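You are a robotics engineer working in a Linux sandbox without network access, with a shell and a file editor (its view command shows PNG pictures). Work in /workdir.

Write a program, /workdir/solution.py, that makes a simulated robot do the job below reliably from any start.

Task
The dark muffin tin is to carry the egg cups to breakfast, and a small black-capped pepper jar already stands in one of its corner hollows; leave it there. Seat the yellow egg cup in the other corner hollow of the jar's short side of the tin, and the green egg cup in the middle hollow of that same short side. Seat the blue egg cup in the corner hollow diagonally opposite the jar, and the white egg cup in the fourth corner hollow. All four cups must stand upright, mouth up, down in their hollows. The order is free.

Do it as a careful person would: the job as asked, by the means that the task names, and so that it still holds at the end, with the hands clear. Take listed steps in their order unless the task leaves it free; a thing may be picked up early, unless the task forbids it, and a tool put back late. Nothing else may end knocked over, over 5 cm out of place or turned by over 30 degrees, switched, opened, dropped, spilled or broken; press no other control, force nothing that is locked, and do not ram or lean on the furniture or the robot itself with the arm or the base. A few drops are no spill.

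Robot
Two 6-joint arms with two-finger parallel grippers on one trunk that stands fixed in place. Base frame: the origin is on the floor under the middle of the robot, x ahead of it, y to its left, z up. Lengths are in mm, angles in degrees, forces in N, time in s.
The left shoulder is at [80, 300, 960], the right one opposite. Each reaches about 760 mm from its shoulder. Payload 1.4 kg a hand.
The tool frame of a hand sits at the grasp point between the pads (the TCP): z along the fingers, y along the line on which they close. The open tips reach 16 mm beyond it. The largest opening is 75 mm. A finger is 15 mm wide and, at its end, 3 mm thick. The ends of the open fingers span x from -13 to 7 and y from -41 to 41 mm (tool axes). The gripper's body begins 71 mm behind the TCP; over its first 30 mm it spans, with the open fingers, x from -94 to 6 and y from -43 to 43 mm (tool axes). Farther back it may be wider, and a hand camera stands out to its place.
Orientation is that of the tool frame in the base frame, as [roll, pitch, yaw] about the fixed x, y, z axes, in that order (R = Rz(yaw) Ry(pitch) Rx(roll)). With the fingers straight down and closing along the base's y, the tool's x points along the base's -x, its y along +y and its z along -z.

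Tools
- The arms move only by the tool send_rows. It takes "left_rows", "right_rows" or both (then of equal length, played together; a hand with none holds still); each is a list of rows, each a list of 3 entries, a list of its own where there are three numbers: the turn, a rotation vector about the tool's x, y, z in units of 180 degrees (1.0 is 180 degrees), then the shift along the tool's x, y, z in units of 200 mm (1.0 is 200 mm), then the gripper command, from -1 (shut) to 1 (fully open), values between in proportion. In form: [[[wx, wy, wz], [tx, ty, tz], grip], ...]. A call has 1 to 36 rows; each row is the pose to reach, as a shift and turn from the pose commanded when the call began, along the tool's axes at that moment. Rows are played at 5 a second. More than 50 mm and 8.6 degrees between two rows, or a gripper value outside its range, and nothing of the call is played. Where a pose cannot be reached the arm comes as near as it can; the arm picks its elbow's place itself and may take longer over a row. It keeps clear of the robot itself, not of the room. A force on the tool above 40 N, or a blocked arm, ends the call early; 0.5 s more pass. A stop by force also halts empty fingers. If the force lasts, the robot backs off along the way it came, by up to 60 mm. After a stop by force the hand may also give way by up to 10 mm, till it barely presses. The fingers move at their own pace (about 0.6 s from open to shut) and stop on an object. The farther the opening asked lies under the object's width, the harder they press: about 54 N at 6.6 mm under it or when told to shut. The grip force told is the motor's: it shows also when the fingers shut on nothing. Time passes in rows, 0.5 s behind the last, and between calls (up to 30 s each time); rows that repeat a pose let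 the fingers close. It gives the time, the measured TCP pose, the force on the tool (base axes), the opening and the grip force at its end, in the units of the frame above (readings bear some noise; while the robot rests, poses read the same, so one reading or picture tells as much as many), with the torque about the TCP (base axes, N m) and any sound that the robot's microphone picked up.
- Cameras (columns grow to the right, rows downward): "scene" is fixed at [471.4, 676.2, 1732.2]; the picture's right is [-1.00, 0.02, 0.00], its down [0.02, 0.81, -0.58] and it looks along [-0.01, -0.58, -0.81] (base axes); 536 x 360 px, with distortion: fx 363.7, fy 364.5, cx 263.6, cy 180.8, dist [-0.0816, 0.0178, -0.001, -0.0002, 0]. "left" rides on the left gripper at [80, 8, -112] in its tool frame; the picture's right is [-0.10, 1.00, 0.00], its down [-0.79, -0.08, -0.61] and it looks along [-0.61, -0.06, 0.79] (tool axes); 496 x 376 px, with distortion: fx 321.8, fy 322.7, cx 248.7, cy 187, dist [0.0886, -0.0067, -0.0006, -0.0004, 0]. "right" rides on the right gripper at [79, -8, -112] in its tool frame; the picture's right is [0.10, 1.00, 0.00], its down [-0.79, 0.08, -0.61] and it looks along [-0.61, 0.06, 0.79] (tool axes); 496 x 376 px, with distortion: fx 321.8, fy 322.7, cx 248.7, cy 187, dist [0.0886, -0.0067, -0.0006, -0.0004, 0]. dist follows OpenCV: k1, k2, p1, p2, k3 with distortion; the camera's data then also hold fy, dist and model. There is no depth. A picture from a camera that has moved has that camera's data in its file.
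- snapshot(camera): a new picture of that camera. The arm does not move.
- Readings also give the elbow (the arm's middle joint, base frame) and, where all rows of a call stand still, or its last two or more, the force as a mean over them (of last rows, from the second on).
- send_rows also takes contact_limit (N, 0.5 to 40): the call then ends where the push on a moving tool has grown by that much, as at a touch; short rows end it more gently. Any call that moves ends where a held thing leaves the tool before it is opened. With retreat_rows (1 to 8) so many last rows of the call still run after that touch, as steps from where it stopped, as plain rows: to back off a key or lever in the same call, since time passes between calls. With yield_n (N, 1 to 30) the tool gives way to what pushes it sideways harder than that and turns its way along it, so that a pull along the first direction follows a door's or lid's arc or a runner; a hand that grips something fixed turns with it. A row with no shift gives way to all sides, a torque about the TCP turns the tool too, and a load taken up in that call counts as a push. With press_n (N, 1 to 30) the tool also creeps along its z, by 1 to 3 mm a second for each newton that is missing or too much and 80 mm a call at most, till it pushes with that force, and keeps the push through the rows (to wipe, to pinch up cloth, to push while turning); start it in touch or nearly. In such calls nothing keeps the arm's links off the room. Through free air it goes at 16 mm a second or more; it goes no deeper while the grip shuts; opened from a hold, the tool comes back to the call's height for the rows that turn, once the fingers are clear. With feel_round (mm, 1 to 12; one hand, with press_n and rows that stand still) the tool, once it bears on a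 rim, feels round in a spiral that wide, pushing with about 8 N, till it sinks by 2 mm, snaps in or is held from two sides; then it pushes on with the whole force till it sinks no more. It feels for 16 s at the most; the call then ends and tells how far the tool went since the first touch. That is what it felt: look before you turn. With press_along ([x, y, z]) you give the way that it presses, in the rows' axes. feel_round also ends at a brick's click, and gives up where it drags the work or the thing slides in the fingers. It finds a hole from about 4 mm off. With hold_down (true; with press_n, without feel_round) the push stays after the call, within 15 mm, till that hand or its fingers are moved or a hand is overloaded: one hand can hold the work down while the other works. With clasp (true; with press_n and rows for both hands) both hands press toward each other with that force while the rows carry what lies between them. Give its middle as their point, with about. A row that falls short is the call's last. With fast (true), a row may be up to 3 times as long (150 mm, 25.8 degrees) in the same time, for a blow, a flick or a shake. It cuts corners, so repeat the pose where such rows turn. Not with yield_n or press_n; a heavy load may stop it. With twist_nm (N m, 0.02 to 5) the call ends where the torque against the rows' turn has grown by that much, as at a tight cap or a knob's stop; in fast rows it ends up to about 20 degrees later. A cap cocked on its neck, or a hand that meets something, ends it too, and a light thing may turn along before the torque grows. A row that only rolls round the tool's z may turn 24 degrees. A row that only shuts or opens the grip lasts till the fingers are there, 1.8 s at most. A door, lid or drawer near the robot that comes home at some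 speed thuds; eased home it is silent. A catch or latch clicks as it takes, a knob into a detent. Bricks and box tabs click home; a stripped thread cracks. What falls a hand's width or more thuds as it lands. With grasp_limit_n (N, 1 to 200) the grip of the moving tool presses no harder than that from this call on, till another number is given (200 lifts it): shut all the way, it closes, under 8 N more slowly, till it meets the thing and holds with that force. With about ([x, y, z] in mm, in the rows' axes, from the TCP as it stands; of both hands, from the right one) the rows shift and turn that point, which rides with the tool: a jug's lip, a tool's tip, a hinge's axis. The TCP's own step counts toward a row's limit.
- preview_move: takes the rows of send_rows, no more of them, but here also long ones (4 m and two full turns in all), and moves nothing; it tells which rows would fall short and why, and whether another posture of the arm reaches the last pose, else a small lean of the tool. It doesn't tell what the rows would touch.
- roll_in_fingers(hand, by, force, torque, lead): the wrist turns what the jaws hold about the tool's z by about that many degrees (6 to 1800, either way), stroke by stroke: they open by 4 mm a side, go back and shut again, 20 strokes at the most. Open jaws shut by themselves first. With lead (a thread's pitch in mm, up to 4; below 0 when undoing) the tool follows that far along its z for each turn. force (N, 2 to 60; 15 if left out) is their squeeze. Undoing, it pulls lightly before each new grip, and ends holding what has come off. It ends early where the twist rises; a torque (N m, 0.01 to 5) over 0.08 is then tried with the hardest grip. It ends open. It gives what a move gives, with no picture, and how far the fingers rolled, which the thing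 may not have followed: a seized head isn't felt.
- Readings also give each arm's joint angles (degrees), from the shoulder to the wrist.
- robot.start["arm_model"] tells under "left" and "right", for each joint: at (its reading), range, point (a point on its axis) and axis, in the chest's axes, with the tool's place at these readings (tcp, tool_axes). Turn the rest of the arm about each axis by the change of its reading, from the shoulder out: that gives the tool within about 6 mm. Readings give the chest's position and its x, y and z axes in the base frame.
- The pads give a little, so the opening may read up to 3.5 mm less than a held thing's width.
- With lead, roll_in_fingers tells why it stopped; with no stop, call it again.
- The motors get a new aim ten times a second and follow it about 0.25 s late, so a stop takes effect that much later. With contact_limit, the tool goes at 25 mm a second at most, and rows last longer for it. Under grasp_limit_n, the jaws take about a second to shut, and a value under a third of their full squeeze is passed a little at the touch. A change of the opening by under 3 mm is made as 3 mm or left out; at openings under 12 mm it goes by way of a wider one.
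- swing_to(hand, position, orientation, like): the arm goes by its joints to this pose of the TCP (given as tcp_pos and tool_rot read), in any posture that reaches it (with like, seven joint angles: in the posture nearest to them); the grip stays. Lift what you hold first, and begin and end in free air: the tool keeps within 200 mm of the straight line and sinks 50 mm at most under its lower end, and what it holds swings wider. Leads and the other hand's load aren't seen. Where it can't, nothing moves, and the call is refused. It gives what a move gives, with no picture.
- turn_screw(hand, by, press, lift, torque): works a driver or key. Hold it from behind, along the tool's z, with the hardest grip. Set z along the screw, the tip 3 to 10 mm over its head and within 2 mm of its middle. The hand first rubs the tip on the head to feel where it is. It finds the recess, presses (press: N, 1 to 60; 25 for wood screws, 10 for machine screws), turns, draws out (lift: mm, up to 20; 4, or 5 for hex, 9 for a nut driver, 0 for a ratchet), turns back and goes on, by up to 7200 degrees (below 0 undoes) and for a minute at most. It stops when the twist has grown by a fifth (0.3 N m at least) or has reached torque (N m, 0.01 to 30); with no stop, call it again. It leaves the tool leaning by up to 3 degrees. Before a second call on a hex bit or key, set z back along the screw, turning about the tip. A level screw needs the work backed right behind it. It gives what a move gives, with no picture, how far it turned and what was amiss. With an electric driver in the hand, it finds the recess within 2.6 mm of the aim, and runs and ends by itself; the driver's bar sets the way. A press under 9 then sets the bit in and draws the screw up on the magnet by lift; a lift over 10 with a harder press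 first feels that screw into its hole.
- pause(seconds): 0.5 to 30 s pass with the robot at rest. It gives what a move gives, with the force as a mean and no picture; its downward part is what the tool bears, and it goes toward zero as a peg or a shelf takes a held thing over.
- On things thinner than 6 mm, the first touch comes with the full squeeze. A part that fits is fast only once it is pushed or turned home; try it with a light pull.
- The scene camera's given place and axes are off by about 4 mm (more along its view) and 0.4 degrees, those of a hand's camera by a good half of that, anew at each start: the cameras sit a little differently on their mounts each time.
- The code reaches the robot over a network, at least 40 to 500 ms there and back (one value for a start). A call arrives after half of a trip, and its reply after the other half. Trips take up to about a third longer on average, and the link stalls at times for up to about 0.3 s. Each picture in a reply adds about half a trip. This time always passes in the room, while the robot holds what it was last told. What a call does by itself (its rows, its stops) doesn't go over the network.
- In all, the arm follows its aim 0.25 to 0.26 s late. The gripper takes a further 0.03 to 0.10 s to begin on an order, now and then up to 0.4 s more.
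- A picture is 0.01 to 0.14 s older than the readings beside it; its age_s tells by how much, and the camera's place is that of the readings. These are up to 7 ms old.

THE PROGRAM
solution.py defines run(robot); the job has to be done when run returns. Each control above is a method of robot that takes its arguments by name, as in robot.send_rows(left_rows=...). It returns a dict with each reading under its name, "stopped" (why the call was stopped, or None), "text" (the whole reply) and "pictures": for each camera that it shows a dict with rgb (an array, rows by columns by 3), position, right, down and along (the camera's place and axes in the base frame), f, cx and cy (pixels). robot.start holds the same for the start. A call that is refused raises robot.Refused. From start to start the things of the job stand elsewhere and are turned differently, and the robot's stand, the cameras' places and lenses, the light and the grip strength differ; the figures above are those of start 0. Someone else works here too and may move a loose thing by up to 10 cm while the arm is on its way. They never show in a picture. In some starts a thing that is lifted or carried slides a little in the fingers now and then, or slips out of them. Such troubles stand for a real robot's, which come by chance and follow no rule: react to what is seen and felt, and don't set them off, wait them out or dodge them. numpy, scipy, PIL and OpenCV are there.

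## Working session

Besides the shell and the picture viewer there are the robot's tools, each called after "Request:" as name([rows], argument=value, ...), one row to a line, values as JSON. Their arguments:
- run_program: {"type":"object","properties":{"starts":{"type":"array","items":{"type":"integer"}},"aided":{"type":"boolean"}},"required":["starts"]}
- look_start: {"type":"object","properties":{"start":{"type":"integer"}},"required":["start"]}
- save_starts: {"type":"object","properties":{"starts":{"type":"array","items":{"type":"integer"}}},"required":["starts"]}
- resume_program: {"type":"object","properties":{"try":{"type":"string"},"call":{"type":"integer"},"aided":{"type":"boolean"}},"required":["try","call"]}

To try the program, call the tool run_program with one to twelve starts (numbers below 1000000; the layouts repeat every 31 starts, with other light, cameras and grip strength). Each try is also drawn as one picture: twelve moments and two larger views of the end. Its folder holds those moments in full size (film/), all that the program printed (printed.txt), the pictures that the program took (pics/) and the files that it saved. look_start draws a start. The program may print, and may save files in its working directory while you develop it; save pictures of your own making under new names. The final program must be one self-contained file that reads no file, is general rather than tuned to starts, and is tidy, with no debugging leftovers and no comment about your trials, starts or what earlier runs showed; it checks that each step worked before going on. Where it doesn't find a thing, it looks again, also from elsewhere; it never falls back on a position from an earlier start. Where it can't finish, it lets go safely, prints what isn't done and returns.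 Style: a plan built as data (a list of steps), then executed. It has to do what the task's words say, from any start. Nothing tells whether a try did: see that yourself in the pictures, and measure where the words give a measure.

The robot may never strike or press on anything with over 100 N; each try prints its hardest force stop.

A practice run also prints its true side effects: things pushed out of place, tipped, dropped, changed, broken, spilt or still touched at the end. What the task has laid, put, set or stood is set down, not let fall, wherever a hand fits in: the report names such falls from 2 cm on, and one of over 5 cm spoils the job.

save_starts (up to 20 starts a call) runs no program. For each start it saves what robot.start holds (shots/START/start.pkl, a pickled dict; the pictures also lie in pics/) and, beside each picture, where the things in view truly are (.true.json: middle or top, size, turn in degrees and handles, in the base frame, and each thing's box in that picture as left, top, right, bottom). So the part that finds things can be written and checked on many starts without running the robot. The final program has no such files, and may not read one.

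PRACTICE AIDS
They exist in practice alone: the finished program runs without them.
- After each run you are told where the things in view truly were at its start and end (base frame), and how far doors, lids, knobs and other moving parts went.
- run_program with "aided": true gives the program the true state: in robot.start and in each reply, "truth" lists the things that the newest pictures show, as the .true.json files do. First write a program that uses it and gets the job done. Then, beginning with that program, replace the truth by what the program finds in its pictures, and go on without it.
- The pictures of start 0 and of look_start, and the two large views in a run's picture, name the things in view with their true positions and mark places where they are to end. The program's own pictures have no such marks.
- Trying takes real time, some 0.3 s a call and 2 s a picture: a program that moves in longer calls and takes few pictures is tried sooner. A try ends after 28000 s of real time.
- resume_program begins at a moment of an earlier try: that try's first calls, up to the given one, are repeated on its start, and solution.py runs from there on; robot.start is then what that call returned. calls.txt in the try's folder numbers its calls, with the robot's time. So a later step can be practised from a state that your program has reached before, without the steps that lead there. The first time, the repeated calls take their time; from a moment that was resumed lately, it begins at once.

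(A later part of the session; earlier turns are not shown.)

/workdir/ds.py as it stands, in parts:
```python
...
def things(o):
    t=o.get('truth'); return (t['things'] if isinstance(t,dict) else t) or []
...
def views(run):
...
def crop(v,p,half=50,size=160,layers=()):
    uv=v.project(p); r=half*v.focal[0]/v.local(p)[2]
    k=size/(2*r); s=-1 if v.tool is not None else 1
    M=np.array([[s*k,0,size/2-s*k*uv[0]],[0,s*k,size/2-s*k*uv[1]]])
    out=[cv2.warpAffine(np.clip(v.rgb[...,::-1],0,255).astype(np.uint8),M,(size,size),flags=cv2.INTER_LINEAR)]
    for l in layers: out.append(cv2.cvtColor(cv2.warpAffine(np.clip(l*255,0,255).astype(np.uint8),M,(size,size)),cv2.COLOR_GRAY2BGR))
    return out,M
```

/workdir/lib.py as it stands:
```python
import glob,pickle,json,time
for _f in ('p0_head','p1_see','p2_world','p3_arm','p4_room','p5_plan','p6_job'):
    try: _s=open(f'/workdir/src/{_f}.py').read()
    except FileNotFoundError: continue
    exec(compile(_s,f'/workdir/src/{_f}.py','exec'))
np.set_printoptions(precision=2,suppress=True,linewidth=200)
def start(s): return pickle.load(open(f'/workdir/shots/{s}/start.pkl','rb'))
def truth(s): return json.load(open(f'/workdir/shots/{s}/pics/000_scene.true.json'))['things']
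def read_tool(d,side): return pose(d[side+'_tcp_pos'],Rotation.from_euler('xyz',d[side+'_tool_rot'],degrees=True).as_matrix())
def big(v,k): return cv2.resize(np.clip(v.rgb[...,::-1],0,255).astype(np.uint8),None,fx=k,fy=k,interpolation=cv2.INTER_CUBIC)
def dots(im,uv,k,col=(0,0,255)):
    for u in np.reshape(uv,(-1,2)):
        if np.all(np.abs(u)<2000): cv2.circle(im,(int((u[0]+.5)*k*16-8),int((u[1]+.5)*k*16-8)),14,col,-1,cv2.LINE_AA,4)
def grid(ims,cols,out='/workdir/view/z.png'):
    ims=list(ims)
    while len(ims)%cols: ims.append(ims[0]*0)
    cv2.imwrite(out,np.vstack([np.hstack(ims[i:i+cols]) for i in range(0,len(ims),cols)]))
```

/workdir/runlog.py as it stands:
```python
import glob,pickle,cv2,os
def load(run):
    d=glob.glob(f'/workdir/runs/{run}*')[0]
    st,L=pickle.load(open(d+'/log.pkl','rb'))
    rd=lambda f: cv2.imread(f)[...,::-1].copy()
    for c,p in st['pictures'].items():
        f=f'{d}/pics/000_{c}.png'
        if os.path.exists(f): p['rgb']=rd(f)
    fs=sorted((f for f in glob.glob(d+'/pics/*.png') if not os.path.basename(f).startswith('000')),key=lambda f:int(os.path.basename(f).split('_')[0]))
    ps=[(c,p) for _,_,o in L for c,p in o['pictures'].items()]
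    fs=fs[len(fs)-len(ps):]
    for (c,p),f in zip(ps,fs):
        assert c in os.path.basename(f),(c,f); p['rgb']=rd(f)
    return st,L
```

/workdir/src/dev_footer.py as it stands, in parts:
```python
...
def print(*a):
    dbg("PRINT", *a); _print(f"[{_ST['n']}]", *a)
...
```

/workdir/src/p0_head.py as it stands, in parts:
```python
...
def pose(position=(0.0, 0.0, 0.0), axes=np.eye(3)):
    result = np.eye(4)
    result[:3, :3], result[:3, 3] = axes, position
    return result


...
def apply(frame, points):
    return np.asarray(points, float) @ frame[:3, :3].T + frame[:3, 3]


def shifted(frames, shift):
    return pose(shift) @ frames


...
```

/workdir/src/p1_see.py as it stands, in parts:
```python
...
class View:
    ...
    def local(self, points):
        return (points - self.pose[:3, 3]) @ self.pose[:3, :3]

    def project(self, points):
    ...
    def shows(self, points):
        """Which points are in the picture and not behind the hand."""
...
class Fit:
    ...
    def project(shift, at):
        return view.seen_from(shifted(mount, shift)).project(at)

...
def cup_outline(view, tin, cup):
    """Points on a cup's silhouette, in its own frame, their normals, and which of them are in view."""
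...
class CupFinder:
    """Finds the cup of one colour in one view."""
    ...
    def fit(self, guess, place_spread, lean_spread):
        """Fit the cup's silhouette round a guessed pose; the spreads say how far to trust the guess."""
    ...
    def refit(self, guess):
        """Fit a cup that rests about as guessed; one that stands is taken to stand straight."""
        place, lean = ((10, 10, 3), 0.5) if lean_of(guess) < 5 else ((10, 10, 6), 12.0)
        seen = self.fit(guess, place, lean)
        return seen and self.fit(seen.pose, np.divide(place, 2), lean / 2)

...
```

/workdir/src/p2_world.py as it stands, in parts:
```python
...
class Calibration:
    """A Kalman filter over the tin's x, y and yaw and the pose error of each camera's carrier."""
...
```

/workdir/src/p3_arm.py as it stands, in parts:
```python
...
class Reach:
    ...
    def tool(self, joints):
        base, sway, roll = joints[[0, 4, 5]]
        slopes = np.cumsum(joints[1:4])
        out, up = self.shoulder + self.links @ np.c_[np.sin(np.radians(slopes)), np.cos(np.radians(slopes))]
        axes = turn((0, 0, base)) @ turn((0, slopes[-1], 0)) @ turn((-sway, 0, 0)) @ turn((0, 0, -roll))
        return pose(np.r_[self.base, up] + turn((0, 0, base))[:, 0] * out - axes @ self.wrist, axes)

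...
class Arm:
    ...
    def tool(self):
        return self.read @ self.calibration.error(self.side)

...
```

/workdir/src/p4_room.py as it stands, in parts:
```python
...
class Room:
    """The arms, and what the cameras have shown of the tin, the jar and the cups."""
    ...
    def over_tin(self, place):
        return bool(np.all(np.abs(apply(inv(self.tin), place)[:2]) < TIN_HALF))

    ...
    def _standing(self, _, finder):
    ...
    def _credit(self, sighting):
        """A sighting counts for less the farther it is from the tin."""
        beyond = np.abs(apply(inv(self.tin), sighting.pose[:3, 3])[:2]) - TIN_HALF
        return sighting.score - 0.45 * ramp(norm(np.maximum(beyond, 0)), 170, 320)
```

View /workdir/view/z.png

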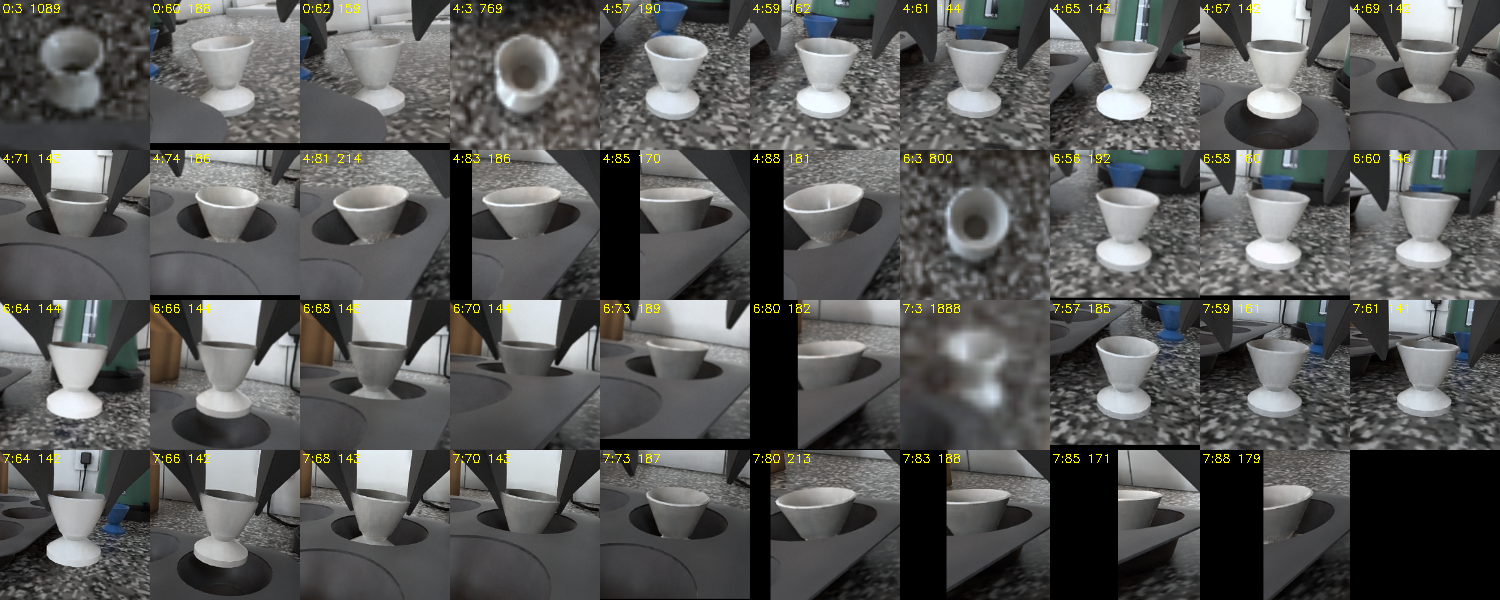

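Request:
run_program(starts=[8,9,10,11,12,13,14,15,16,17], aided=true)

```text
start 8: the program ran to its end; ended at 157 s after 108 calls; force stops 0; side effects: none; picture: runs/009_start8/film.png
truly, at the start (base frame, mm): egg cup middle [376.0, -239.0, 917.0], turned -167.0 degrees; muffin tin top [593.0, -140.0, 899.0], turned -90.0 degrees; egg cup middle [563.0, 216.0, 917.0], turned 143.0 degrees; muffin tin top [510.0, 100.0, 899.0], turned -90.0 degrees; egg cup middle [427.0, 198.0, 917.0], turned -96.0 degrees; muffin tin top [427.0, 100.0, 899.0], turned -90.0 degrees; egg cup middle [557.0, -240.0, 917.0], turned -120.0 degrees; muffin tin top [427.0, -140.0, 899.0], turned -90.0 degrees; thermometer button middle [416.0, -482.0, 917.0], slid to -0.0 (shut 0.0, open 5.0); probe thermometer middle [452.0, -581.0, 904.0], turned -160.0 degrees; top utensil drawer middle [545.0, -405.0, 796.0], slid to 0.0 (shut 0.0, open 410.0); top cutlery drawer middle [545.0, 175.0, 796.0], slid to 0.0 (shut 0.0, open 410.0); kettle switch middle [653.0, -338.0, 933.0], turned to 0.0 degrees (shut 0.0, open 14.0); middle utensil drawer middle [520.0, -405.0, 588.0], slid to 0.0 (shut 0.0, open 410.0); cooker front left knob middle [330.0, -770.0, 857.0], turned to 180.0 degrees (shut 180.0, open 0.0); pepper jar middle [593.0, 100.0, 941.0], turned -90.0 degrees
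truly, at the end (base frame, mm): egg cup middle [595.0, -139.0, 921.0], turned -164.0 degrees; muffin tin top [593.0, -140.0, 899.0], turned -90.0 degrees; egg cup middle [510.0, 99.0, 921.0], turned 127.0 degrees; muffin tin top [510.0, 100.0, 899.0], turned -90.0 degrees; egg cup middle [427.0, 100.0, 921.0], turned -110.0 degrees; muffin tin top [427.0, 100.0, 899.0], turned -90.0 degrees; egg cup middle [426.0, -140.0, 921.0], turned -95.0 degrees; muffin tin top [427.0, -140.0, 899.0], turned -90.0 degrees; thermometer button middle [416.0, -482.0, 917.0], slid to -0.0 (shut 0.0, open 5.0); probe thermometer middle [452.0, -581.0, 904.0], turned -160.0 degrees; top utensil drawer middle [545.0, -405.0, 796.0], slid to 0.0 (shut 0.0, open 410.0); kettle switch middle [653.0, -338.0, 933.0], turned to 0.0 degrees (shut 0.0, open 14.0); top cutlery drawer middle [545.0, 175.0, 796.0], slid to 0.0 (shut 0.0, open 410.0)
truly, parts that move: thermometer button slides from 0 (shut) to 5 (open) mm: -0 at the start, -0 to -0 on the way, -0 at the end; top utensil drawer slides from 0 (shut) to 410 (open) mm: 0 at the start, 0 to 0 on the way, 0 at the end; top cutlery drawer slides from 0 (shut) to 410 (open) mm: 0 at the start, 0 to 0 on the way, 0 at the end; kettle switch turns from 0 (shut) to 14 (open) degrees: 0 at the start, 0 to 0 on the way, 0 at the end; middle utensil drawer slides from 0 (shut) to 410 (open) mm: 0 at the start, 0 to 0 on the way, 0 at the end; cooker front left knob turns from 180 (shut) to 0 (open) degrees: 180 at the start, 180 to 180 on the way, 180 at the end; middle cutlery drawer slides from 0 (shut) to 410 (open) mm: 0 at the start, 0 to 0 on the way, 0 at the end; compost bucket handle turns from 0 (shut) to 170 (open) degrees: -0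 at the start, -0 to -0 on the way, -0 at the end
[76] seat the blue cup: the blue cup is out of sight
[108] All four cups are seated.

start 9: the program ran to its end; ended at 194 s after 103 calls; force stops 0; side effects: none; picture: runs/009_start9/film.png
truly, at the start (base frame, mm): egg cup middle [446.0, -241.0, 917.0], turned 85.0 degrees; muffin tin top [643.0, -140.0, 899.0], turned -90.0 degrees; egg cup middle [568.0, 218.0, 917.0], turned -62.0 degrees; muffin tin top [560.0, 100.0, 899.0], turned -90.0 degrees; egg cup middle [424.0, 199.0, 917.0], turned 90.0 degrees; muffin tin top [477.0, 100.0, 899.0], turned -90.0 degrees; egg cup middle [639.0, -263.0, 917.0], turned 165.0 degrees; muffin tin top [477.0, -140.0, 899.0], turned -90.0 degrees; probe thermometer middle [502.0, -581.0, 904.0], turned -160.0 degrees; top utensil drawer middle [595.0, -405.0, 796.0], slid to 0.0 (shut 0.0, open 410.0); top cutlery drawer middle [595.0, 175.0, 796.0], slid to 0.0 (shut 0.0, open 410.0); muffin tin middle [560.0, -20.0, 911.0], turned -90.0 degrees; pepper jar middle [643.0, 100.0, 941.0], turned -90.0 degrees; kettle switch middle [703.0, -338.0, 933.0], turned to 0.0 degrees (shut 0.0, open 14.0); middle utensil drawer middle [570.0, -405.0, 588.0], slid to 0.0 (shut 0.0, open 410.0); middle cutlery drawer middle [570.0, 175.0, 588.0], slid to 0.0 (shut 0.0, open 410.0)
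truly, at the end (base frame, mm): egg cup middle [645.0, -139.0, 921.0], turned 85.0 degrees; muffin tin top [643.0, -140.0, 899.0], turned -90.0 degrees; egg cup middle [560.0, 99.0, 921.0], turned -79.0 degrees; muffin tin top [560.0, 100.0, 899.0], turned -90.0 degrees; egg cup middle [477.0, 99.0, 921.0], turned 80.0 degrees; muffin tin top [477.0, 100.0, 899.0], turned -90.0 degrees; egg cup middle [477.0, -139.0, 921.0], turned -179.0 degrees; muffin tin top [477.0, -140.0, 899.0], turned -90.0 degrees; thermometer button middle [466.0, -482.0, 917.0], slid to -0.0 (shut 0.0, open 5.0); probe thermometer middle [502.0, -581.0, 904.0], turned -160.0 degrees; top utensil drawer middle [595.0, -405.0, 796.0], slid to 0.0 (shut 0.0, open 410.0); cooker front left knob middle [380.0, -770.0, 857.0], turned to 180.0 degrees (shut 180.0, open 0.0); kettle switch middle [703.0, -338.0, 933.0], turned to 0.0 degrees (shut 0.0, open 14.0)
truly, parts that move: top utensil drawer slides from 0 (shut) to 410 (open) mm: 0 at the start, 0 to 0 on the way, 0 at the end; top cutlery drawer slides from 0 (shut) to 410 (open) mm: 0 at the start, 0 to 0 on the way, 0 at the end; kettle switch turns from 0 (shut) to 14 (open) degrees: 0 at the start, 0 to 0 on the way, 0 at the end; middle utensil drawer slides from 0 (shut) to 410 (open) mm: 0 at the start, 0 to 0 on the way, 0 at the end; middle cutlery drawer slides from 0 (shut) to 410 (open) mm: 0 at the start, 0 to 0 on the way, 0 at the end; cooker front left knob turns from 180 (shut) to 0 (open) degrees: 180 at the start, 180 to 180 on the way, 180 at the end; thermometer button slides from 0 (shut) to 5 (open) mm: -0 at the start, -0 to -0 on the way, -0 at the end; kettle lid turns from 0 (shut) to 82 (open) degrees: -0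 at the start, -0 to -0 on the way, -0 at the end
[103] All four cups are seated.

start 10: the program ran to its end; ended at 147 s after 105 calls; force stops 0; side effects: none; picture: runs/009_start10/film.png
truly, at the start (base frame, mm): egg cup middle [434.0, -244.0, 917.0], turned 1.0 degrees; muffin tin top [643.0, -140.0, 899.0], turned -90.0 degrees; egg cup middle [634.0, 211.0, 917.0], turned -149.0 degrees; muffin tin top [560.0, 100.0, 899.0], turned -90.0 degrees; egg cup middle [537.0, 240.0, 917.0], turned -22.0 degrees; muffin tin top [477.0, 100.0, 899.0], turned -90.0 degrees; egg cup middle [603.0, -238.0, 917.0], turned 147.0 degrees; muffin tin top [477.0, -140.0, 899.0], turned -90.0 degrees; probe thermometer middle [502.0, -581.0, 904.0], turned -160.0 degrees; top utensil drawer middle [595.0, -405.0, 796.0], slid to 0.0 (shut 0.0, open 410.0); top cutlery drawer middle [595.0, 175.0, 796.0], slid to 0.0 (shut 0.0, open 410.0); muffin tin middle [560.0, -20.0, 911.0], turned -90.0 degrees; pepper jar middle [643.0, 100.0, 941.0], turned -90.0 degrees; kettle switch middle [703.0, -338.0, 933.0], turned to 0.0 degrees (shut 0.0, open 14.0); middle utensil drawer middle [570.0, -405.0, 588.0], slid to 0.0 (shut 0.0, open 410.0); middle cutlery drawer middle [570.0, 175.0, 588.0], slid to 0.0 (shut 0.0, open 410.0)
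truly, at the end (base frame, mm): egg cup middle [645.0, -140.0, 921.0], turned 12.0 degrees; muffin tin top [643.0, -140.0, 899.0], turned -90.0 degrees; egg cup middle [559.0, 100.0, 921.0], turned -159.0 degrees; muffin tin top [560.0, 100.0, 899.0], turned -90.0 degrees; egg cup middle [476.0, 99.0, 921.0], turned -41.0 degrees; muffin tin top [476.0, 100.0, 899.0], turned -90.0 degrees; egg cup middle [475.0, -141.0, 921.0], turned 162.0 degrees; muffin tin top [477.0, -140.0, 899.0], turned -90.0 degrees; thermometer button middle [466.0, -482.0, 917.0], slid to -0.0 (shut 0.0, open 5.0); probe thermometer middle [502.0, -581.0, 904.0], turned -160.0 degrees; top utensil drawer middle [595.0, -405.0, 796.0], slid to 0.0 (shut 0.0, open 410.0); cooker front left knob middle [380.0, -770.0, 857.0], turned to 180.0 degrees (shut 180.0, open 0.0)
truly, parts that move: top utensil drawer slides from 0 (shut) to 410 (open) mm: 0 at the start, 0 to 0 on the way, 0 at the end; top cutlery drawer slides from 0 (shut) to 410 (open) mm: 0 at the start, 0 to 0 on the way, 0 at the end; kettle switch turns from 0 (shut) to 14 (open) degrees: 0 at the start, 0 to 0 on the way, 0 at the end; middle utensil drawer slides from 0 (shut) to 410 (open) mm: 0 at the start, 0 to 0 on the way, 0 at the end; middle cutlery drawer slides from 0 (shut) to 410 (open) mm: 0 at the start, 0 to 0 on the way, 0 at the end; cooker front left knob turns from 180 (shut) to 0 (open) degrees: 180 at the start, 180 to 180 on the way, 180 at the end; compost bucket handle turns from 0 (shut) to 170 (open) degrees: -0 at the start, -0 to -0 on the way, -0 at the end; thermometer button slides from 0 (shut) to 5 (open) mm: -0 at the start, -0 to -0 on the way, -0 at the end
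[105] All four cups are seated.

start 11: the program ran to its end; ended at 168 s after 105 calls; force stops 0; side effects: none; picture: runs/009_start11/film.png
truly, at the start (base frame, mm): egg cup middle [403.0, -243.0, 917.0], turned 110.0 degrees; muffin tin top [593.0, -140.0, 899.0], turned -90.0 degrees; egg cup middle [505.0, 204.0, 917.0], turned -165.0 degrees; muffin tin top [510.0, 100.0, 899.0], turned -90.0 degrees; egg cup middle [421.0, 209.0, 917.0], turned -116.0 degrees; muffin tin top [427.0, 100.0, 899.0], turned -90.0 degrees; egg cup middle [609.0, -243.0, 917.0], turned -128.0 degrees; muffin tin top [427.0, -140.0, 899.0], turned -90.0 degrees; probe thermometer middle [452.0, -581.0, 904.0], turned -160.0 degrees; top utensil drawer middle [545.0, -405.0, 796.0], slid to 0.0 (shut 0.0, open 410.0); top cutlery drawer middle [545.0, 175.0, 796.0], slid to 0.0 (shut 0.0, open 410.0); sink plug middle [500.0, 600.0, 713.0], turned -90.0 degrees; kettle switch middle [653.0, -338.0, 933.0], turned to 0.0 degrees (shut 0.0, open 14.0); middle utensil drawer middle [520.0, -405.0, 588.0], slid to 0.0 (shut 0.0, open 410.0); cooker front left knob middle [330.0, -770.0, 857.0], turned to 180.0 degrees (shut 180.0, open 0.0); pepper jar middle [593.0, 100.0, 941.0], turned -90.0 degrees
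truly, at the end (base frame, mm): egg cup middle [595.0, -139.0, 921.0], turned 116.0 degrees; muffin tin top [593.0, -140.0, 899.0], turned -90.0 degrees; egg cup middle [509.0, 99.0, 921.0], turned -174.0 degrees; muffin tin top [510.0, 100.0, 899.0], turned -90.0 degrees; egg cup middle [427.0, 100.0, 921.0], turned -132.0 degrees; muffin tin top [427.0, 100.0, 899.0], turned -90.0 degrees; egg cup middle [425.0, -140.0, 921.0], turned -106.0 degrees; muffin tin top [427.0, -140.0, 899.0], turned -90.0 degrees; thermometer button middle [416.0, -482.0, 917.0], slid to -0.0 (shut 0.0, open 5.0); probe thermometer middle [452.0, -581.0, 904.0], turned -160.0 degrees; top utensil drawer middle [545.0, -405.0, 796.0], slid to 0.0 (shut 0.0, open 410.0); kettle switch middle [653.0, -338.0, 933.0], turned to 0.0 degrees (shut 0.0, open 14.0); cooker front left knob middle [330.0, -770.0, 857.0], turned to 180.0 degrees (shut 180.0, open 0.0); top cutlery drawer middle [545.0, 175.0, 796.0], slid to 0.0 (shut 0.0, open 410.0); pepper jar middle [593.0, 100.0, 941.0], turned -90.0 degrees
truly, parts that move: top utensil drawer slides from 0 (shut) to 410 (open) mm: 0 at the start, 0 to 0 on the way, 0 at the end; top cutlery drawer slides from 0 (shut) to 410 (open) mm: 0 at the start, 0 to 0 on the way, 0 at the end; kettle switch turns from 0 (shut) to 14 (open) degrees: 0 at the start, 0 to 0 on the way, 0 at the end; middle utensil drawer slides from 0 (shut) to 410 (open) mm: 0 at the start, 0 to 0 on the way, 0 at the end; cooker front left knob turns from 180 (shut) to 0 (open) degrees: 180 at the start, 180 to 180 on the way, 180 at the end; thermometer button slides from 0 (shut) to 5 (open) mm: -0 at the start, -0 to -0 on the way, -0 at the end; middle cutlery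 drawer slides from 0 (shut) to 410 (open) mm: 0 at the start, 0 to 0 on the way, 0 at the end; compost bucket handle turns from 0 (shut) to 170 (open) degrees: -0 at the start, -0 to -0 on the way, -0 at the end
[105] All four cups are seated.

start 12: the program ran to its end; ended at 154 s after 106 calls; force stops 0; side effects: none; picture: runs/009_start12/film.png
truly, at the start (base frame, mm): egg cup middle [464.0, -293.0, 917.0], turned 20.0 degrees; muffin tin top [643.0, -190.0, 899.0], turned -90.0 degrees; egg cup middle [589.0, 150.0, 917.0], turned 91.0 degrees; muffin tin top [560.0, 50.0, 899.0], turned -90.0 degrees; egg cup middle [487.0, 159.0, 917.0], turned 52.0 degrees; muffin tin top [477.0, 50.0, 899.0], turned -90.0 degrees; egg cup middle [663.0, -293.0, 917.0], turned 89.0 degrees; muffin tin top [477.0, -190.0, 899.0], turned -90.0 degrees; probe thermometer middle [502.0, -631.0, 904.0], turned -160.0 degrees; top utensil drawer middle [595.0, -455.0, 796.0], slid to 0.0 (shut 0.0, open 410.0); muffin tin middle [560.0, -70.0, 911.0], turned -90.0 degrees; top cutlery drawer middle [595.0, 125.0, 796.0], slid to 0.0 (shut 0.0, open 410.0); kettle switch middle [703.0, -388.0, 933.0], turned to 0.0 degrees (shut 0.0, open 14.0); pepper jar middle [643.0, 50.0, 941.0], turned -90.0 degrees; middle utensil drawer middle [570.0, -455.0, 588.0], slid to 0.0 (shut 0.0, open 410.0); middle cutlery drawer middle [570.0, 125.0, 588.0], slid to 0.0 (shut 0.0, open 410.0)
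truly, at the end (base frame, mm): egg cup middle [645.0, -188.0, 921.0], turned 30.0 degrees; muffin tin top [643.0, -189.0, 899.0], turned -90.0 degrees; egg cup middle [557.0, 50.0, 921.0], turned 81.0 degrees; muffin tin top [558.0, 50.0, 899.0], turned -90.0 degrees; egg cup middle [473.0, 50.0, 921.0], turned 42.0 degrees; muffin tin top [475.0, 50.0, 899.0], turned -90.0 degrees; egg cup middle [476.0, -191.0, 921.0], turned 105.0 degrees; muffin tin top [477.0, -190.0, 899.0], turned -90.0 degrees; thermometer button middle [466.0, -532.0, 917.0], slid to -0.0 (shut 0.0, open 5.0); probe thermometer middle [502.0, -631.0, 904.0], turned -160.0 degrees; top utensil drawer middle [595.0, -455.0, 796.0], slid to 0.0 (shut 0.0, open 410.0); kettle switch middle [703.0, -388.0, 933.0], turned to 0.0 degrees (shut 0.0, open 14.0)
truly, parts that move: top utensil drawer slides from 0 (shut) to 410 (open) mm: 0 at the start, 0 to 0 on the way, 0 at the end; top cutlery drawer slides from 0 (shut) to 410 (open) mm: 0 at the start, 0 to 0 on the way, 0 at the end; kettle switch turns from 0 (shut) to 14 (open) degrees: 0 at the start, 0 to 0 on the way, 0 at the end; middle utensil drawer slides from 0 (shut) to 410 (open) mm: 0 at the start, 0 to 0 on the way, 0 at the end; middle cutlery drawer slides from 0 (shut) to 410 (open) mm: 0 at the start, 0 to 0 on the way, 0 at the end; compost bucket handle turns from 0 (shut) to 170 (open) degrees: -0 at the start, -0 to -0 on the way, -0 at the end; thermometer button slides from 0 (shut) to 5 (open) mm: -0 at the start, -0 to -0 on the way, -0 at the end; kettle lid turns from 0 (shut) to 82 (open) degrees: -0 at the start, -0 to -0 on the way, -0 at the end
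[106] All four cups are seated.

start 13: the program ran to its end; ended at 191 s after 118 calls; force stops 0; side effects: none; picture: runs/009_start13/film.png
truly, at the start (base frame, mm): egg cup middle [509.0, -275.0, 917.0], turned 4.0 degrees; muffin tin top [643.0, -140.0, 899.0], turned -90.0 degrees; egg cup middle [612.0, 203.0, 917.0], turned 112.0 degrees; muffin tin top [560.0, 100.0, 899.0], turned -90.0 degrees; egg cup middle [539.0, 232.0, 917.0], turned 128.0 degrees; muffin tin top [477.0, 100.0, 899.0], turned -90.0 degrees; egg cup middle [616.0, -244.0, 917.0], turned 104.0 degrees; muffin tin top [477.0, -140.0, 899.0], turned -90.0 degrees; probe thermometer middle [502.0, -581.0, 904.0], turned -160.0 degrees; top utensil drawer middle [595.0, -405.0, 796.0], slid to 0.0 (shut 0.0, open 410.0); top cutlery drawer middle [595.0, 175.0, 796.0], slid to 0.0 (shut 0.0, open 410.0); muffin tin middle [560.0, -20.0, 911.0], turned -90.0 degrees; pepper jar middle [643.0, 100.0, 941.0], turned -90.0 degrees; kettle switch middle [703.0, -338.0, 933.0], turned to 0.0 degrees (shut 0.0, open 14.0); middle utensil drawer middle [570.0, -405.0, 588.0], slid to 0.0 (shut 0.0, open 410.0); middle cutlery drawer middle [570.0, 175.0, 588.0], slid to 0.0 (shut 0.0, open 410.0)
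truly, at the end (base frame, mm): egg cup middle [642.0, -139.0, 921.0], turned 26.0 degrees; muffin tin top [642.0, -140.0, 899.0], turned -90.0 degrees; egg cup middle [559.0, 100.0, 921.0], turned 101.0 degrees; muffin tin top [560.0, 100.0, 899.0], turned -90.0 degrees; egg cup middle [476.0, 100.0, 921.0], turned 96.0 degrees; muffin tin top [476.0, 100.0, 899.0], turned -90.0 degrees; egg cup middle [474.0, -140.0, 921.0], turned 119.0 degrees; muffin tin top [475.0, -140.0, 899.0], turned -90.0 degrees; thermometer button middle [466.0, -482.0, 917.0], slid to -0.0 (shut 0.0, open 5.0); probe thermometer middle [502.0, -581.0, 904.0], turned -160.0 degrees; top utensil drawer middle [595.0, -405.0, 796.0], slid to 0.0 (shut 0.0, open 410.0); cooker front left knob middle [380.0, -770.0, 857.0], turned to 180.0 degrees (shut 180.0, open 0.0)
truly, parts that move: top utensil drawer slides from 0 (shut) to 410 (open) mm: 0 at the start, 0 to 0 on the way, 0 at the end; top cutlery drawer slides from 0 (shut) to 410 (open) mm: 0 at the start, 0 to 0 on the way, 0 at the end; kettle switch turns from 0 (shut) to 14 (open) degrees: 0 at the start, 0 to 0 on the way, 0 at the end; middle utensil drawer slides from 0 (shut) to 410 (open) mm: 0 at the start, 0 to 0 on the way, 0 at the end; middle cutlery drawer slides from 0 (shut) to 410 (open) mm: 0 at the start, 0 to 0 on the way, 0 at the end; cooker front left knob turns from 180 (shut) to 0 (open) degrees: 180 at the start, 180 to 180 on the way, 180 at the end; compost bucket handle turns from 0 (shut) to 170 (open) degrees: -0 at the start, -0 to -0 on the way, -0 at the end; kettle lid turns from 0 (shut) to 82 (open) degrees: -0 at the start, -0 to -0 on the way, -0 at the end
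[10] seat the yellow cup: the yellow cup is not as it was
[118] All four cups are seated.

start 14: the program ran to its end; ended at 198 s after 110 calls; force stops 0; side effects: none; picture: runs/009_start14/film.png
truly, at the start (base frame, mm): egg cup middle [412.0, -186.0, 917.0], turned 17.0 degrees; muffin tin top [643.0, -90.0, 899.0], turned -90.0 degrees; egg cup middle [643.0, 273.0, 917.0], turned -154.0 degrees; muffin tin top [560.0, 150.0, 899.0], turned -90.0 degrees; egg cup middle [467.0, 249.0, 917.0], turned 91.0 degrees; muffin tin top [477.0, 150.0, 899.0], turned -90.0 degrees; egg cup middle [628.0, -215.0, 917.0], turned -98.0 degrees; muffin tin top [477.0, -90.0, 899.0], turned -90.0 degrees; probe thermometer middle [502.0, -531.0, 904.0], turned -160.0 degrees; top utensil drawer middle [595.0, -355.0, 796.0], slid to 0.0 (shut 0.0, open 410.0); top cutlery drawer middle [595.0, 225.0, 796.0], slid to 0.0 (shut 0.0, open 410.0); pepper jar middle [643.0, 150.0, 941.0], turned -90.0 degrees; muffin tin middle [560.0, 30.0, 911.0], turned -90.0 degrees; kettle switch middle [703.0, -288.0, 933.0], turned to 0.0 degrees (shut 0.0, open 14.0); middle utensil drawer middle [570.0, -355.0, 588.0], slid to 0.0 (shut 0.0, open 410.0); middle cutlery drawer middle [570.0, 225.0, 588.0], slid to 0.0 (shut 0.0, open 410.0)
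truly, at the end (base frame, mm): egg cup middle [642.0, -91.0, 921.0], turned 27.0 degrees; muffin tin top [643.0, -90.0, 899.0], turned -90.0 degrees; egg cup middle [560.0, 148.0, 921.0], turned -164.0 degrees; muffin tin top [560.0, 150.0, 899.0], turned -90.0 degrees; egg cup middle [475.0, 150.0, 921.0], turned 77.0 degrees; muffin tin top [476.0, 150.0, 899.0], turned -90.0 degrees; egg cup middle [475.0, -91.0, 921.0], turned -95.0 degrees; muffin tin top [477.0, -90.0, 899.0], turned -90.0 degrees; thermometer button middle [466.0, -432.0, 917.0], slid to -0.0 (shut 0.0, open 5.0); probe thermometer middle [502.0, -531.0, 904.0], turned -160.0 degrees; cooker front left knob middle [380.0, -720.0, 857.0], turned to 180.0 degrees (shut 180.0, open 0.0); top utensil drawer middle [595.0, -355.0, 796.0], slid to 0.0 (shut 0.0, open 410.0); top cutlery drawer middle [595.0, 225.0, 796.0], slid to 0.0 (shut 0.0, open 410.0); pepper jar middle [643.0, 150.0, 941.0], turned -90.0 degrees
truly, parts that move: top utensil drawer slides from 0 (shut) to 410 (open) mm: 0 at the start, 0 to 0 on the way, 0 at the end; top cutlery drawer slides from 0 (shut) to 410 (open) mm: 0 at the start, 0 to 0 on the way, 0 at the end; kettle switch turns from 0 (shut) to 14 (open) degrees: 0 at the start, 0 to 0 on the way, 0 at the end; middle utensil drawer slides from 0 (shut) to 410 (open) mm: 0 at the start, 0 to 0 on the way, 0 at the end; middle cutlery drawer slides from 0 (shut) to 410 (open) mm: 0 at the start, 0 to 0 on the way, 0 at the end; cooker front left knob turns from 180 (shut) to 0 (open) degrees: 180 at the start, 180 to 180 on the way, 180 at the end; compost bucket handle turns from 0 (shut) to 170 (open) degrees: -0 at the start, -0 to -0 on the way, -0 at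 the end; thermometer button slides from 0 (shut) to 5 (open) mm: -0 at the start, -0 to -0 on the way, -0 at the end
[56] seat the white cup: the white cup is not as it was
[110] All four cups are seated.

start 15: the program ran to its end; ended at 168 s after 103 calls; force stops 0; side effects: none; picture: runs/009_start15/film.png
truly, at the start (base frame, mm): egg cup middle [469.0, -303.0, 917.0], turned 111.0 degrees; muffin tin top [643.0, -190.0, 899.0], turned -90.0 degrees; egg cup middle [653.0, 150.0, 917.0], turned -45.0 degrees; muffin tin top [560.0, 50.0, 899.0], turned -90.0 degrees; egg cup middle [461.0, 167.0, 917.0], turned 9.0 degrees; muffin tin top [477.0, 50.0, 899.0], turned -90.0 degrees; egg cup middle [567.0, -300.0, 917.0], turned 149.0 degrees; muffin tin top [477.0, -190.0, 899.0], turned -90.0 degrees; top utensil drawer middle [595.0, -455.0, 796.0], slid to 0.0 (shut 0.0, open 410.0); muffin tin middle [560.0, -70.0, 911.0], turned -90.0 degrees; top cutlery drawer middle [595.0, 125.0, 796.0], slid to 0.0 (shut 0.0, open 410.0); kettle switch middle [703.0, -388.0, 933.0], turned to 0.0 degrees (shut 0.0, open 14.0); pepper jar middle [643.0, 50.0, 941.0], turned -90.0 degrees; middle utensil drawer middle [570.0, -455.0, 588.0], slid to 0.0 (shut 0.0, open 410.0); middle cutlery drawer middle [570.0, 125.0, 588.0], slid to 0.0 (shut 0.0, open 410.0)
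truly, at the end (base frame, mm): egg cup middle [643.0, -190.0, 921.0], turned 122.0 degrees; muffin tin top [643.0, -190.0, 899.0], turned -90.0 degrees; egg cup middle [558.0, 50.0, 921.0], turned -56.0 degrees; muffin tin top [560.0, 50.0, 899.0], turned -90.0 degrees; egg cup middle [475.0, 51.0, 921.0], turned -1.0 degrees; muffin tin top [477.0, 50.0, 899.0], turned -90.0 degrees; egg cup middle [478.0, -189.0, 921.0], turned 164.0 degrees; muffin tin top [477.0, -190.0, 899.0], turned -90.0 degrees; thermometer button middle [466.0, -532.0, 917.0], slid to -0.0 (shut 0.0, open 5.0); probe thermometer middle [502.0, -631.0, 904.0], turned -160.0 degrees; top utensil drawer middle [595.0, -455.0, 796.0], slid to 0.0 (shut 0.0, open 410.0)
truly, parts that move: top utensil drawer slides from 0 (shut) to 410 (open) mm: 0 at the start, 0 to 0 on the way, 0 at the end; top cutlery drawer slides from 0 (shut) to 410 (open) mm: 0 at the start, 0 to 0 on the way, 0 at the end; kettle switch turns from 0 (shut) to 14 (open) degrees: 0 at the start, 0 to 0 on the way, 0 at the end; middle utensil drawer slides from 0 (shut) to 410 (open) mm: 0 at the start, 0 to 0 on the way, 0 at the end; middle cutlery drawer slides from 0 (shut) to 410 (open) mm: 0 at the start, 0 to 0 on the way, 0 at the end; compost bucket handle turns from 0 (shut) to 170 (open) degrees: -0 at the start, -0 to -0 on the way, -0 at the end; thermometer button slides from 0 (shut) to 5 (open) mm: -0 at the start, -0 to -0 on the way, -0 at the end; kettle lid turns from 0 (shut) to 82 (open) degrees: -0 at the start, -0 to -0 on the way, -0 at the end
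[103] All four cups are seated.

start 16: the program ran to its end; ended at 154 s after 110 calls; force stops 0; side effects: none; picture: runs/009_start16/film.png
truly, at the start (base frame, mm): egg cup middle [463.0, -301.0, 917.0], turned -154.0 degrees; muffin tin top [643.0, -190.0, 899.0], turned -90.0 degrees; egg cup middle [650.0, 174.0, 917.0], turned 127.0 degrees; muffin tin top [560.0, 50.0, 899.0], turned -90.0 degrees; egg cup middle [438.0, 156.0, 917.0], turned 107.0 degrees; muffin tin top [477.0, 50.0, 899.0], turned -90.0 degrees; egg cup middle [665.0, -306.0, 917.0], turned 114.0 degrees; muffin tin top [477.0, -190.0, 899.0], turned -90.0 degrees; probe thermometer middle [502.0, -631.0, 904.0], turned -160.0 degrees; top utensil drawer middle [595.0, -455.0, 796.0], slid to 0.0 (shut 0.0, open 410.0); muffin tin middle [560.0, -70.0, 911.0], turned -90.0 degrees; top cutlery drawer middle [595.0, 125.0, 796.0], slid to 0.0 (shut 0.0, open 410.0); kettle switch middle [703.0, -388.0, 933.0], turned to 0.0 degrees (shut 0.0, open 14.0); pepper jar middle [643.0, 50.0, 941.0], turned -90.0 degrees; middle utensil drawer middle [570.0, -455.0, 588.0], slid to 0.0 (shut 0.0, open 410.0); middle cutlery drawer middle [570.0, 125.0, 588.0], slid to 0.0 (shut 0.0, open 410.0)
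truly, at the end (base frame, mm): egg cup middle [642.0, -191.0, 921.0], turned -154.0 degrees; muffin tin top [642.0, -191.0, 899.0], turned -90.0 degrees; egg cup middle [558.0, 48.0, 921.0], turned 117.0 degrees; muffin tin top [560.0, 49.0, 899.0], turned -90.0 degrees; egg cup middle [474.0, 50.0, 921.0], turned 96.0 degrees; muffin tin top [477.0, 50.0, 899.0], turned -90.0 degrees; egg cup middle [475.0, -189.0, 921.0], turned 134.0 degrees; muffin tin top [475.0, -190.0, 899.0], turned -90.0 degrees; thermometer button middle [466.0, -532.0, 917.0], slid to -0.0 (shut 0.0, open 5.0); probe thermometer middle [502.0, -631.0, 904.0], turned -160.0 degrees; top utensil drawer middle [595.0, -455.0, 796.0], slid to 0.0 (shut 0.0, open 410.0)
truly, parts that move: top utensil drawer slides from 0 (shut) to 410 (open) mm: 0 at the start, 0 to 0 on the way, 0 at the end; top cutlery drawer slides from 0 (shut) to 410 (open) mm: 0 at the start, 0 to 0 on the way, 0 at the end; kettle switch turns from 0 (shut) to 14 (open) degrees: 0 at the start, 0 to 0 on the way, 0 at the end; middle utensil drawer slides from 0 (shut) to 410 (open) mm: 0 at the start, 0 to 0 on the way, 0 at the end; middle cutlery drawer slides from 0 (shut) to 410 (open) mm: 0 at the start, 0 to 0 on the way, 0 at the end; compost bucket handle turns from 0 (shut) to 170 (open) degrees: -0 at the start, -0 to -0 on the way, -0 at the end; thermometer button slides from 0 (shut) to 5 (open) mm: -0 at the start, -0 to -0 on the way, -0 at the end; kettle lid turns from 0 (shut) to 82 (open) degrees: -0 at the start, -0 to -0 on the way, -0 at the end
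[110] All four cups are seated.

start 17: the program ran to its end; ended at 151 s after 106 calls; force stops 0; side effects: none; picture: runs/009_start17/film.png
truly, at the start (base frame, mm): egg cup middle [453.0, -237.0, 917.0], turned -159.0 degrees; muffin tin top [643.0, -140.0, 899.0], turned -90.0 degrees; egg cup middle [631.0, 208.0, 917.0], turned -72.0 degrees; muffin tin top [560.0, 100.0, 899.0], turned -90.0 degrees; egg cup middle [543.0, 234.0, 917.0], turned 178.0 degrees; muffin tin top [477.0, 100.0, 899.0], turned -90.0 degrees; egg cup middle [673.0, -243.0, 917.0], turned -178.0 degrees; muffin tin top [477.0, -140.0, 899.0], turned -90.0 degrees; probe thermometer middle [502.0, -581.0, 904.0], turned -160.0 degrees; top utensil drawer middle [595.0, -405.0, 796.0], slid to 0.0 (shut 0.0, open 410.0); top cutlery drawer middle [595.0, 175.0, 796.0], slid to 0.0 (shut 0.0, open 410.0); muffin tin middle [560.0, -20.0, 911.0], turned -90.0 degrees; pepper jar middle [643.0, 100.0, 941.0], turned -90.0 degrees; kettle switch middle [703.0, -338.0, 933.0], turned to 0.0 degrees (shut 0.0, open 14.0); middle utensil drawer middle [570.0, -405.0, 588.0], slid to 0.0 (shut 0.0, open 410.0); middle cutlery drawer middle [570.0, 175.0, 588.0], slid to 0.0 (shut 0.0, open 410.0)
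truly, at the end (base frame, mm): egg cup middle [645.0, -139.0, 921.0], turned -158.0 degrees; muffin tin top [643.0, -140.0, 899.0], turned -90.0 degrees; egg cup middle [559.0, 99.0, 921.0], turned -81.0 degrees; muffin tin top [560.0, 100.0, 899.0], turned -90.0 degrees; egg cup middle [475.0, 99.0, 921.0], turned 157.0 degrees; muffin tin top [476.0, 100.0, 899.0], turned -90.0 degrees; egg cup middle [475.0, -140.0, 921.0], turned -162.0 degrees; muffin tin top [477.0, -140.0, 899.0], turned -90.0 degrees; thermometer button middle [466.0, -482.0, 917.0], slid to -0.0 (shut 0.0, open 5.0); probe thermometer middle [502.0, -581.0, 904.0], turned -160.0 degrees; top utensil drawer middle [595.0, -405.0, 796.0], slid to 0.0 (shut 0.0, open 410.0); cooker front left knob middle [380.0, -770.0, 857.0], turned to 180.0 degrees (shut 180.0, open 0.0)
truly, parts that move: top utensil drawer slides from 0 (shut) to 410 (open) mm: 0 at the start, 0 to 0 on the way, 0 at the end; top cutlery drawer slides from 0 (shut) to 410 (open) mm: 0 at the start, 0 to 0 on the way, 0 at the end; kettle switch turns from 0 (shut) to 14 (open) degrees: 0 at the start, 0 to 0 on the way, 0 at the end; middle utensil drawer slides from 0 (shut) to 410 (open) mm: 0 at the start, 0 to 0 on the way, 0 at the end; middle cutlery drawer slides from 0 (shut) to 410 (open) mm: 0 at the start, 0 to 0 on the way, 0 at the end; cooker front left knob turns from 180 (shut) to 0 (open) degrees: 180 at the start, 180 to 180 on the way, 180 at the end; compost bucket handle turns from 0 (shut) to 170 (open) degrees: -0 at the start, -0 to -0 on the way, -0 at the end; kettle lid turns from 0 (shut) to 82 (open) degrees: -0 at the start, -0 to -0 on the way, -0 at the end
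[106] All four cups are seated.
```

```bash
cd /workdir && grep -l "left the tool" runs/00[3-9]*/debug.txt runs/00[3-9]*/printed.txt 2>/dev/null; cat > t_det.py <<'EOF'
# scores at the truth and of false candidates
from ds import *
import sys, multiprocessing as mp
colours=sys.argv[1].split(','); pat=sys.argv[2:] or ['008','009']
def mkroom(d):
    r=Room.__new__(Room); r.calibration=Calibration(); t=d['tin']; r.calibration.state[:3]=[t[0,3],t[1,3],np.degrees(np.arctan2(t[1,0],t[0,0]))]
    r.jar_corner=d['jar']; r.cups=dict(d['cups']); r.seated=set(); r.arms=[]; return r
def one(run):
    out=[]; rng=np.random.default_rng(0)
    for n,cam,v,d,t in views(run):
        room=mkroom(d)
        for c in colours:
            if c not in t: continue
            p=t[c]['at']; dist=v.local(p)[2]
            if t[c]['tilt']>8 or dist<100: continue
            held=d.get('load')==c
            cup=d['tool']@d['held'] if held else pose(p)
            if cam!='scene' and (dist>330 or not v.shows(p[None]+[0,0,10])[0]): continue
            room.cups={k:pose(x['at']) for k,x in t.items() if k!=d.get('load')}
            f=room.finder(c,v) if hasattr(room,'finder') else CupFinder(v,room.tin,c)
            g=shifted(cup,np.r_[rng.normal(0,3,2),0])
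            s=f.fit(g,(4,4,4),8.) if held else f.refit(g)
            pitch=np.degrees(np.arccos(-v.tool[2,2])) if cam!='scene' else -1
            kind='scene' if cam=='scene' else 'held' if held else ('far' if dist>215 and pitch<40 else 'near')+('tin' if room.over_tin(p) else '')
            false=0; found=0; fp=None
            if not held:
                for s2 in map(f.refit,room._standing(c,f)):
                    if s2 and s2.in_view>.3:
                        if norm(s2.pose[:3,3]-p)>(30 if cam=='scene' else 12):
                            if room._credit(s2)>false: false=room._credit(s2); fp=s2.pose[:3,3]
                        else: found=max(found,s2.score)
            out.append(dict(run=run,n=n,c=c,kind=kind,score=s.score if s else 0,vis=s.in_view if s else 0,err=norm(s.pose[:3,3]-p) if s else 99,pose=s.pose if s else cup,false=false,fp=fp,found=found,pitch=pitch,z=p[2],p=p))
    return out
if __name__=='__main__':
    runs=sorted(os.path.basename(r) for q in pat for r in glob.glob(f'runs/{q}*'))
    with mp.Pool(2) as P: R=sum(P.map(one,runs),[])
    pickle.dump(R,open('det.pkl','wb'))
    for c in colours:
        for k in ['scene','far','near','held','fartin','neartin']:
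            X=[r for r in R if r['c']==c and r['kind']==k and r['vis']>.3]
            if not X: continue
            q=lambda key,ps: ' '.join(f'{x:.2f}' for x in np.percentile([r[key] for r in X],ps))
            print(f'{c:6} {k:8} n{len(X):4} score(0,5,25,50) {q("score",[0,5,25,50])} | found {q("found",[0,5,25])} | err(50,90,100) {q("err",[50,90,100])} | false(50,90,100) {q("false",[50,90,100])}')
EOF
sed -i "s#d=glob.glob(f'/workdir/runs/{run}\*')\[0\]#d=f'/workdir/runs/{run}' if os.path.isdir(f'/workdir/runs/{run}') else glob.glob(f'/workdir/runs/{run}*')[0]#" runlog.py; time python3 t_det.py white
```

```text
runs/006_start3/debug.txt
runs/006_start6/debug.txt
runs/006_start3/printed.txt
runs/006_start6/printed.txtmultiprocessing.pool.RemoteTraceback: 
"""
Traceback (most recent call last):
  File "/workdir/t_det.py", line 10, in one
    for n,cam,v,d,t in views(run):
                       ~~~~~^^^^^
  File "/workdir/ds.py", line 15, in views
    tin_true=[x for x in things(st) if x['name']=='muffin tin' and 'centre' in x][0]['centre']
             ~~~~~~~~~~~~~~~~~~~~~~~~~~~~~~~~~~~~~~~~~~~~~~~~~~~~~~~~~~~~~~~~~~~~^^^
IndexError: list index out of range
"""

The above exception was the direct cause of the following exception:

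Traceback (most recent call last):
  File "/workdir/t_det.py", line 36, in <module>
    with mp.Pool(2) as P: R=sum(P.map(one,runs),[])
                                ~~~~~^^^^^^^^^^
IndexError: list index out of range

real	1m29.485s
user	2m36.861s
sys	0m1.735s
```

```bash
cd /workdir && python3 - <<'EOF'
s=open('ds.py').read()
s=s.replace("""tin_true=[x for x in things(st) if x['name']=='muffin tin' and 'centre' in x][0]['centre']""","""tin_true=np.array([x for x in things(st) if x['name']=='pepper jar'][0]['centre'])-[83,120,0]""")
open('ds.py','w').write(s)
EOF
grep -B8 -A3 "left the tool" runs/006_start6/debug.txt | cut -c1-190; grep -B6 -A2 "left the tool" runs/006_start3/debug.txt | cut -c1-190; time python3 t_det.py white
```

```text
right_wrist_torque: [0.0, -0.09, -0.11]
right_gripper_width: 12.7
right_finger_force: 0.1
right_joint angles: [1.4, 17.5, 0.0, 98.8, 19.4, 87.1, 3.2]
right_elbow: [160.1, -298.0, 1211.9]
right joints allow a turn about the tool's z of: [110.0, -120.0]
chest position: [0.0, -0.2, 960.1]

[58 t74] PRINT seat the white cup: the right arm was stopped: stopped in row 4 (right hand): the held thing left the tool; the commanded pose is now the measured one
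[59 t76] play r 2 tool [ 540.5 -273.   963.1] p 46.9 lag [-0.1 -0.9 -0.2] w 61.8 F [-0.2, -0.4, 1.3] 0.0
[60 t78] play r 7 tool [ 489.1 -275.5 1008.6] p 47.3 lag [-3.6 -0.8 -0.5] w 61.8 F [4.7, -0.1, 0.3] 0.1
[61 t78] look right sup 0.91 n 181 tin [563.  -15.8  89.8] err [-5.2  3.6 -6.8  1.5 -2.5 -4.5]
right_finger_force: 0.0
right_joint angles: [-24.9, -14.6, 0.0, 105.4, 71.7, 90.2, 0.4]
right_elbow: [17.9, -280.1, 1214.9]
left joints allow a turn about the tool's z of: [120.0, -120.0]
chest position: [0.1, 0.0, 960.2]

[54 t60] PRINT seat the green cup: the left arm was stopped: stopped in row 4 (left hand): the held thing left the tool; the commanded pose is now the measured one
[55 t62] play l 2 tool [635.6 173.5 974. ] p 44.6 lag [-0.3 -1.3 -0.4] w 61.9 F [-0.1, -0.1, 0.5] 0.0
[56 t64] play l 7 tool [ 584.3  184.7 1013.8] p 44.1 lag [-2.5  0.3  5.1] w 61.9 F [6.6, -0.8, 1.1] 0.2
white  scene    n  14 score(0,5,25,50) 0.83 0.85 0.87 0.88 | found 0.83 0.85 0.87 | err(50,90,100) 3.12 4.88 5.60 | false(50,90,100) 0.47 0.53 0.54
white  far      n  10 score(0,5,25,50) 0.88 0.90 0.92 0.93 | found 0.91 0.91 0.92 | err(50,90,100) 1.79 3.46 4.44 | false(50,90,100) 0.37 0.41 0.42
white  near     n  56 score(0,5,25,50) 0.24 0.28 0.58 0.71 | found 0.00 0.00 0.57 | err(50,90,100) 3.07 11.66 18.83 | false(50,90,100) 0.37 0.72 0.79
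white  held     n  51 score(0,5,25,50) -0.11 -0.01 0.27 0.50 | found 0.00 0.00 0.00 | err(50,90,100) 5.14 12.90 21.24 | false(50,90,100) 0.00 0.00 0.00
white  fartin   n  21 score(0,5,25,50) 0.52 0.62 0.67 0.73 | found 0.00 0.00 0.00 | err(50,90,100) 1.85 2.78 3.52 | false(50,90,100) 0.51 0.69 0.72
white  neartin  n  35 score(0,5,25,50) 0.16 0.28 0.51 0.60 | found 0.00 0.00 0.00 | err(50,90,100) 4.50 10.38 18.59 | false(50,90,100) 0.31 0.53 0.85
real	1m49.300s
user	3m20.252s
sys	0m2.276s
```

```bash
cd /workdir && cat > t_show.py <<'EOF'
from t_det import *
def show(sel,layers=False,size=150,cols=10,key='pose'):
    ims=[]
    for run in sorted({r['run'] for r in sel}):
        ns={r['n'] for r in sel if r['run']==run}
        for n,cam,v,d,t in views(run):
            if n not in ns: continue
            for r in sel:
                if r['run']!=run or r['n']!=n: continue
                room=mkroom(d); room.cups={k:pose(x['at']) for k,x in t.items() if k!=d.get('load')}
                f=room.finder(r['c'],v) if hasattr(room,'finder') else CupFinder(v,room.tin,r['c'])
                P=r['pose'] if key=='pose' else pose(r['fp'])
                L,M=crop(v,r['p'] if key=='pose' else r['fp'],50,size,[f.likeness] if layers else [])
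                pts,_,sh=cup_outline(f.view,room.tin,P)
                for u in v.project(apply(P,pts[sh]))[::2]:
                    u=M@np.r_[u,1]; cv2.circle(L[0],(int(u[0]*16),int(u[1]*16)),10,(0,0,255),-1,cv2.LINE_AA,4)
                cv2.putText(L[0],f"{run[9:]}:{n} {r['score' if key=='pose' else 'false']:.2f} {r['err']:.0f}",(2,12),0,.4,(0,255,255),1); ims+=L
    grid(ims,cols)
if __name__=='__main__':
    R=pickle.load(open('det.pkl','rb'))
    sel=[r for r in R if eval(sys.argv[1])]; print(len(sel))
    sel=sel[::max(1,-(-len(sel)//int(sys.argv[3] if len(sys.argv)>3 else 30)))]
    show(sel,layers='l' in sys.argv[2],key='fp' if 'f' in sys.argv[2] else 'pose')
EOF
python3 t_show.py "r['vis']>.3 and r['kind'] in('near','held') and (r['err']>7 or r['score']<.4)" l 30
```

```text
37
```

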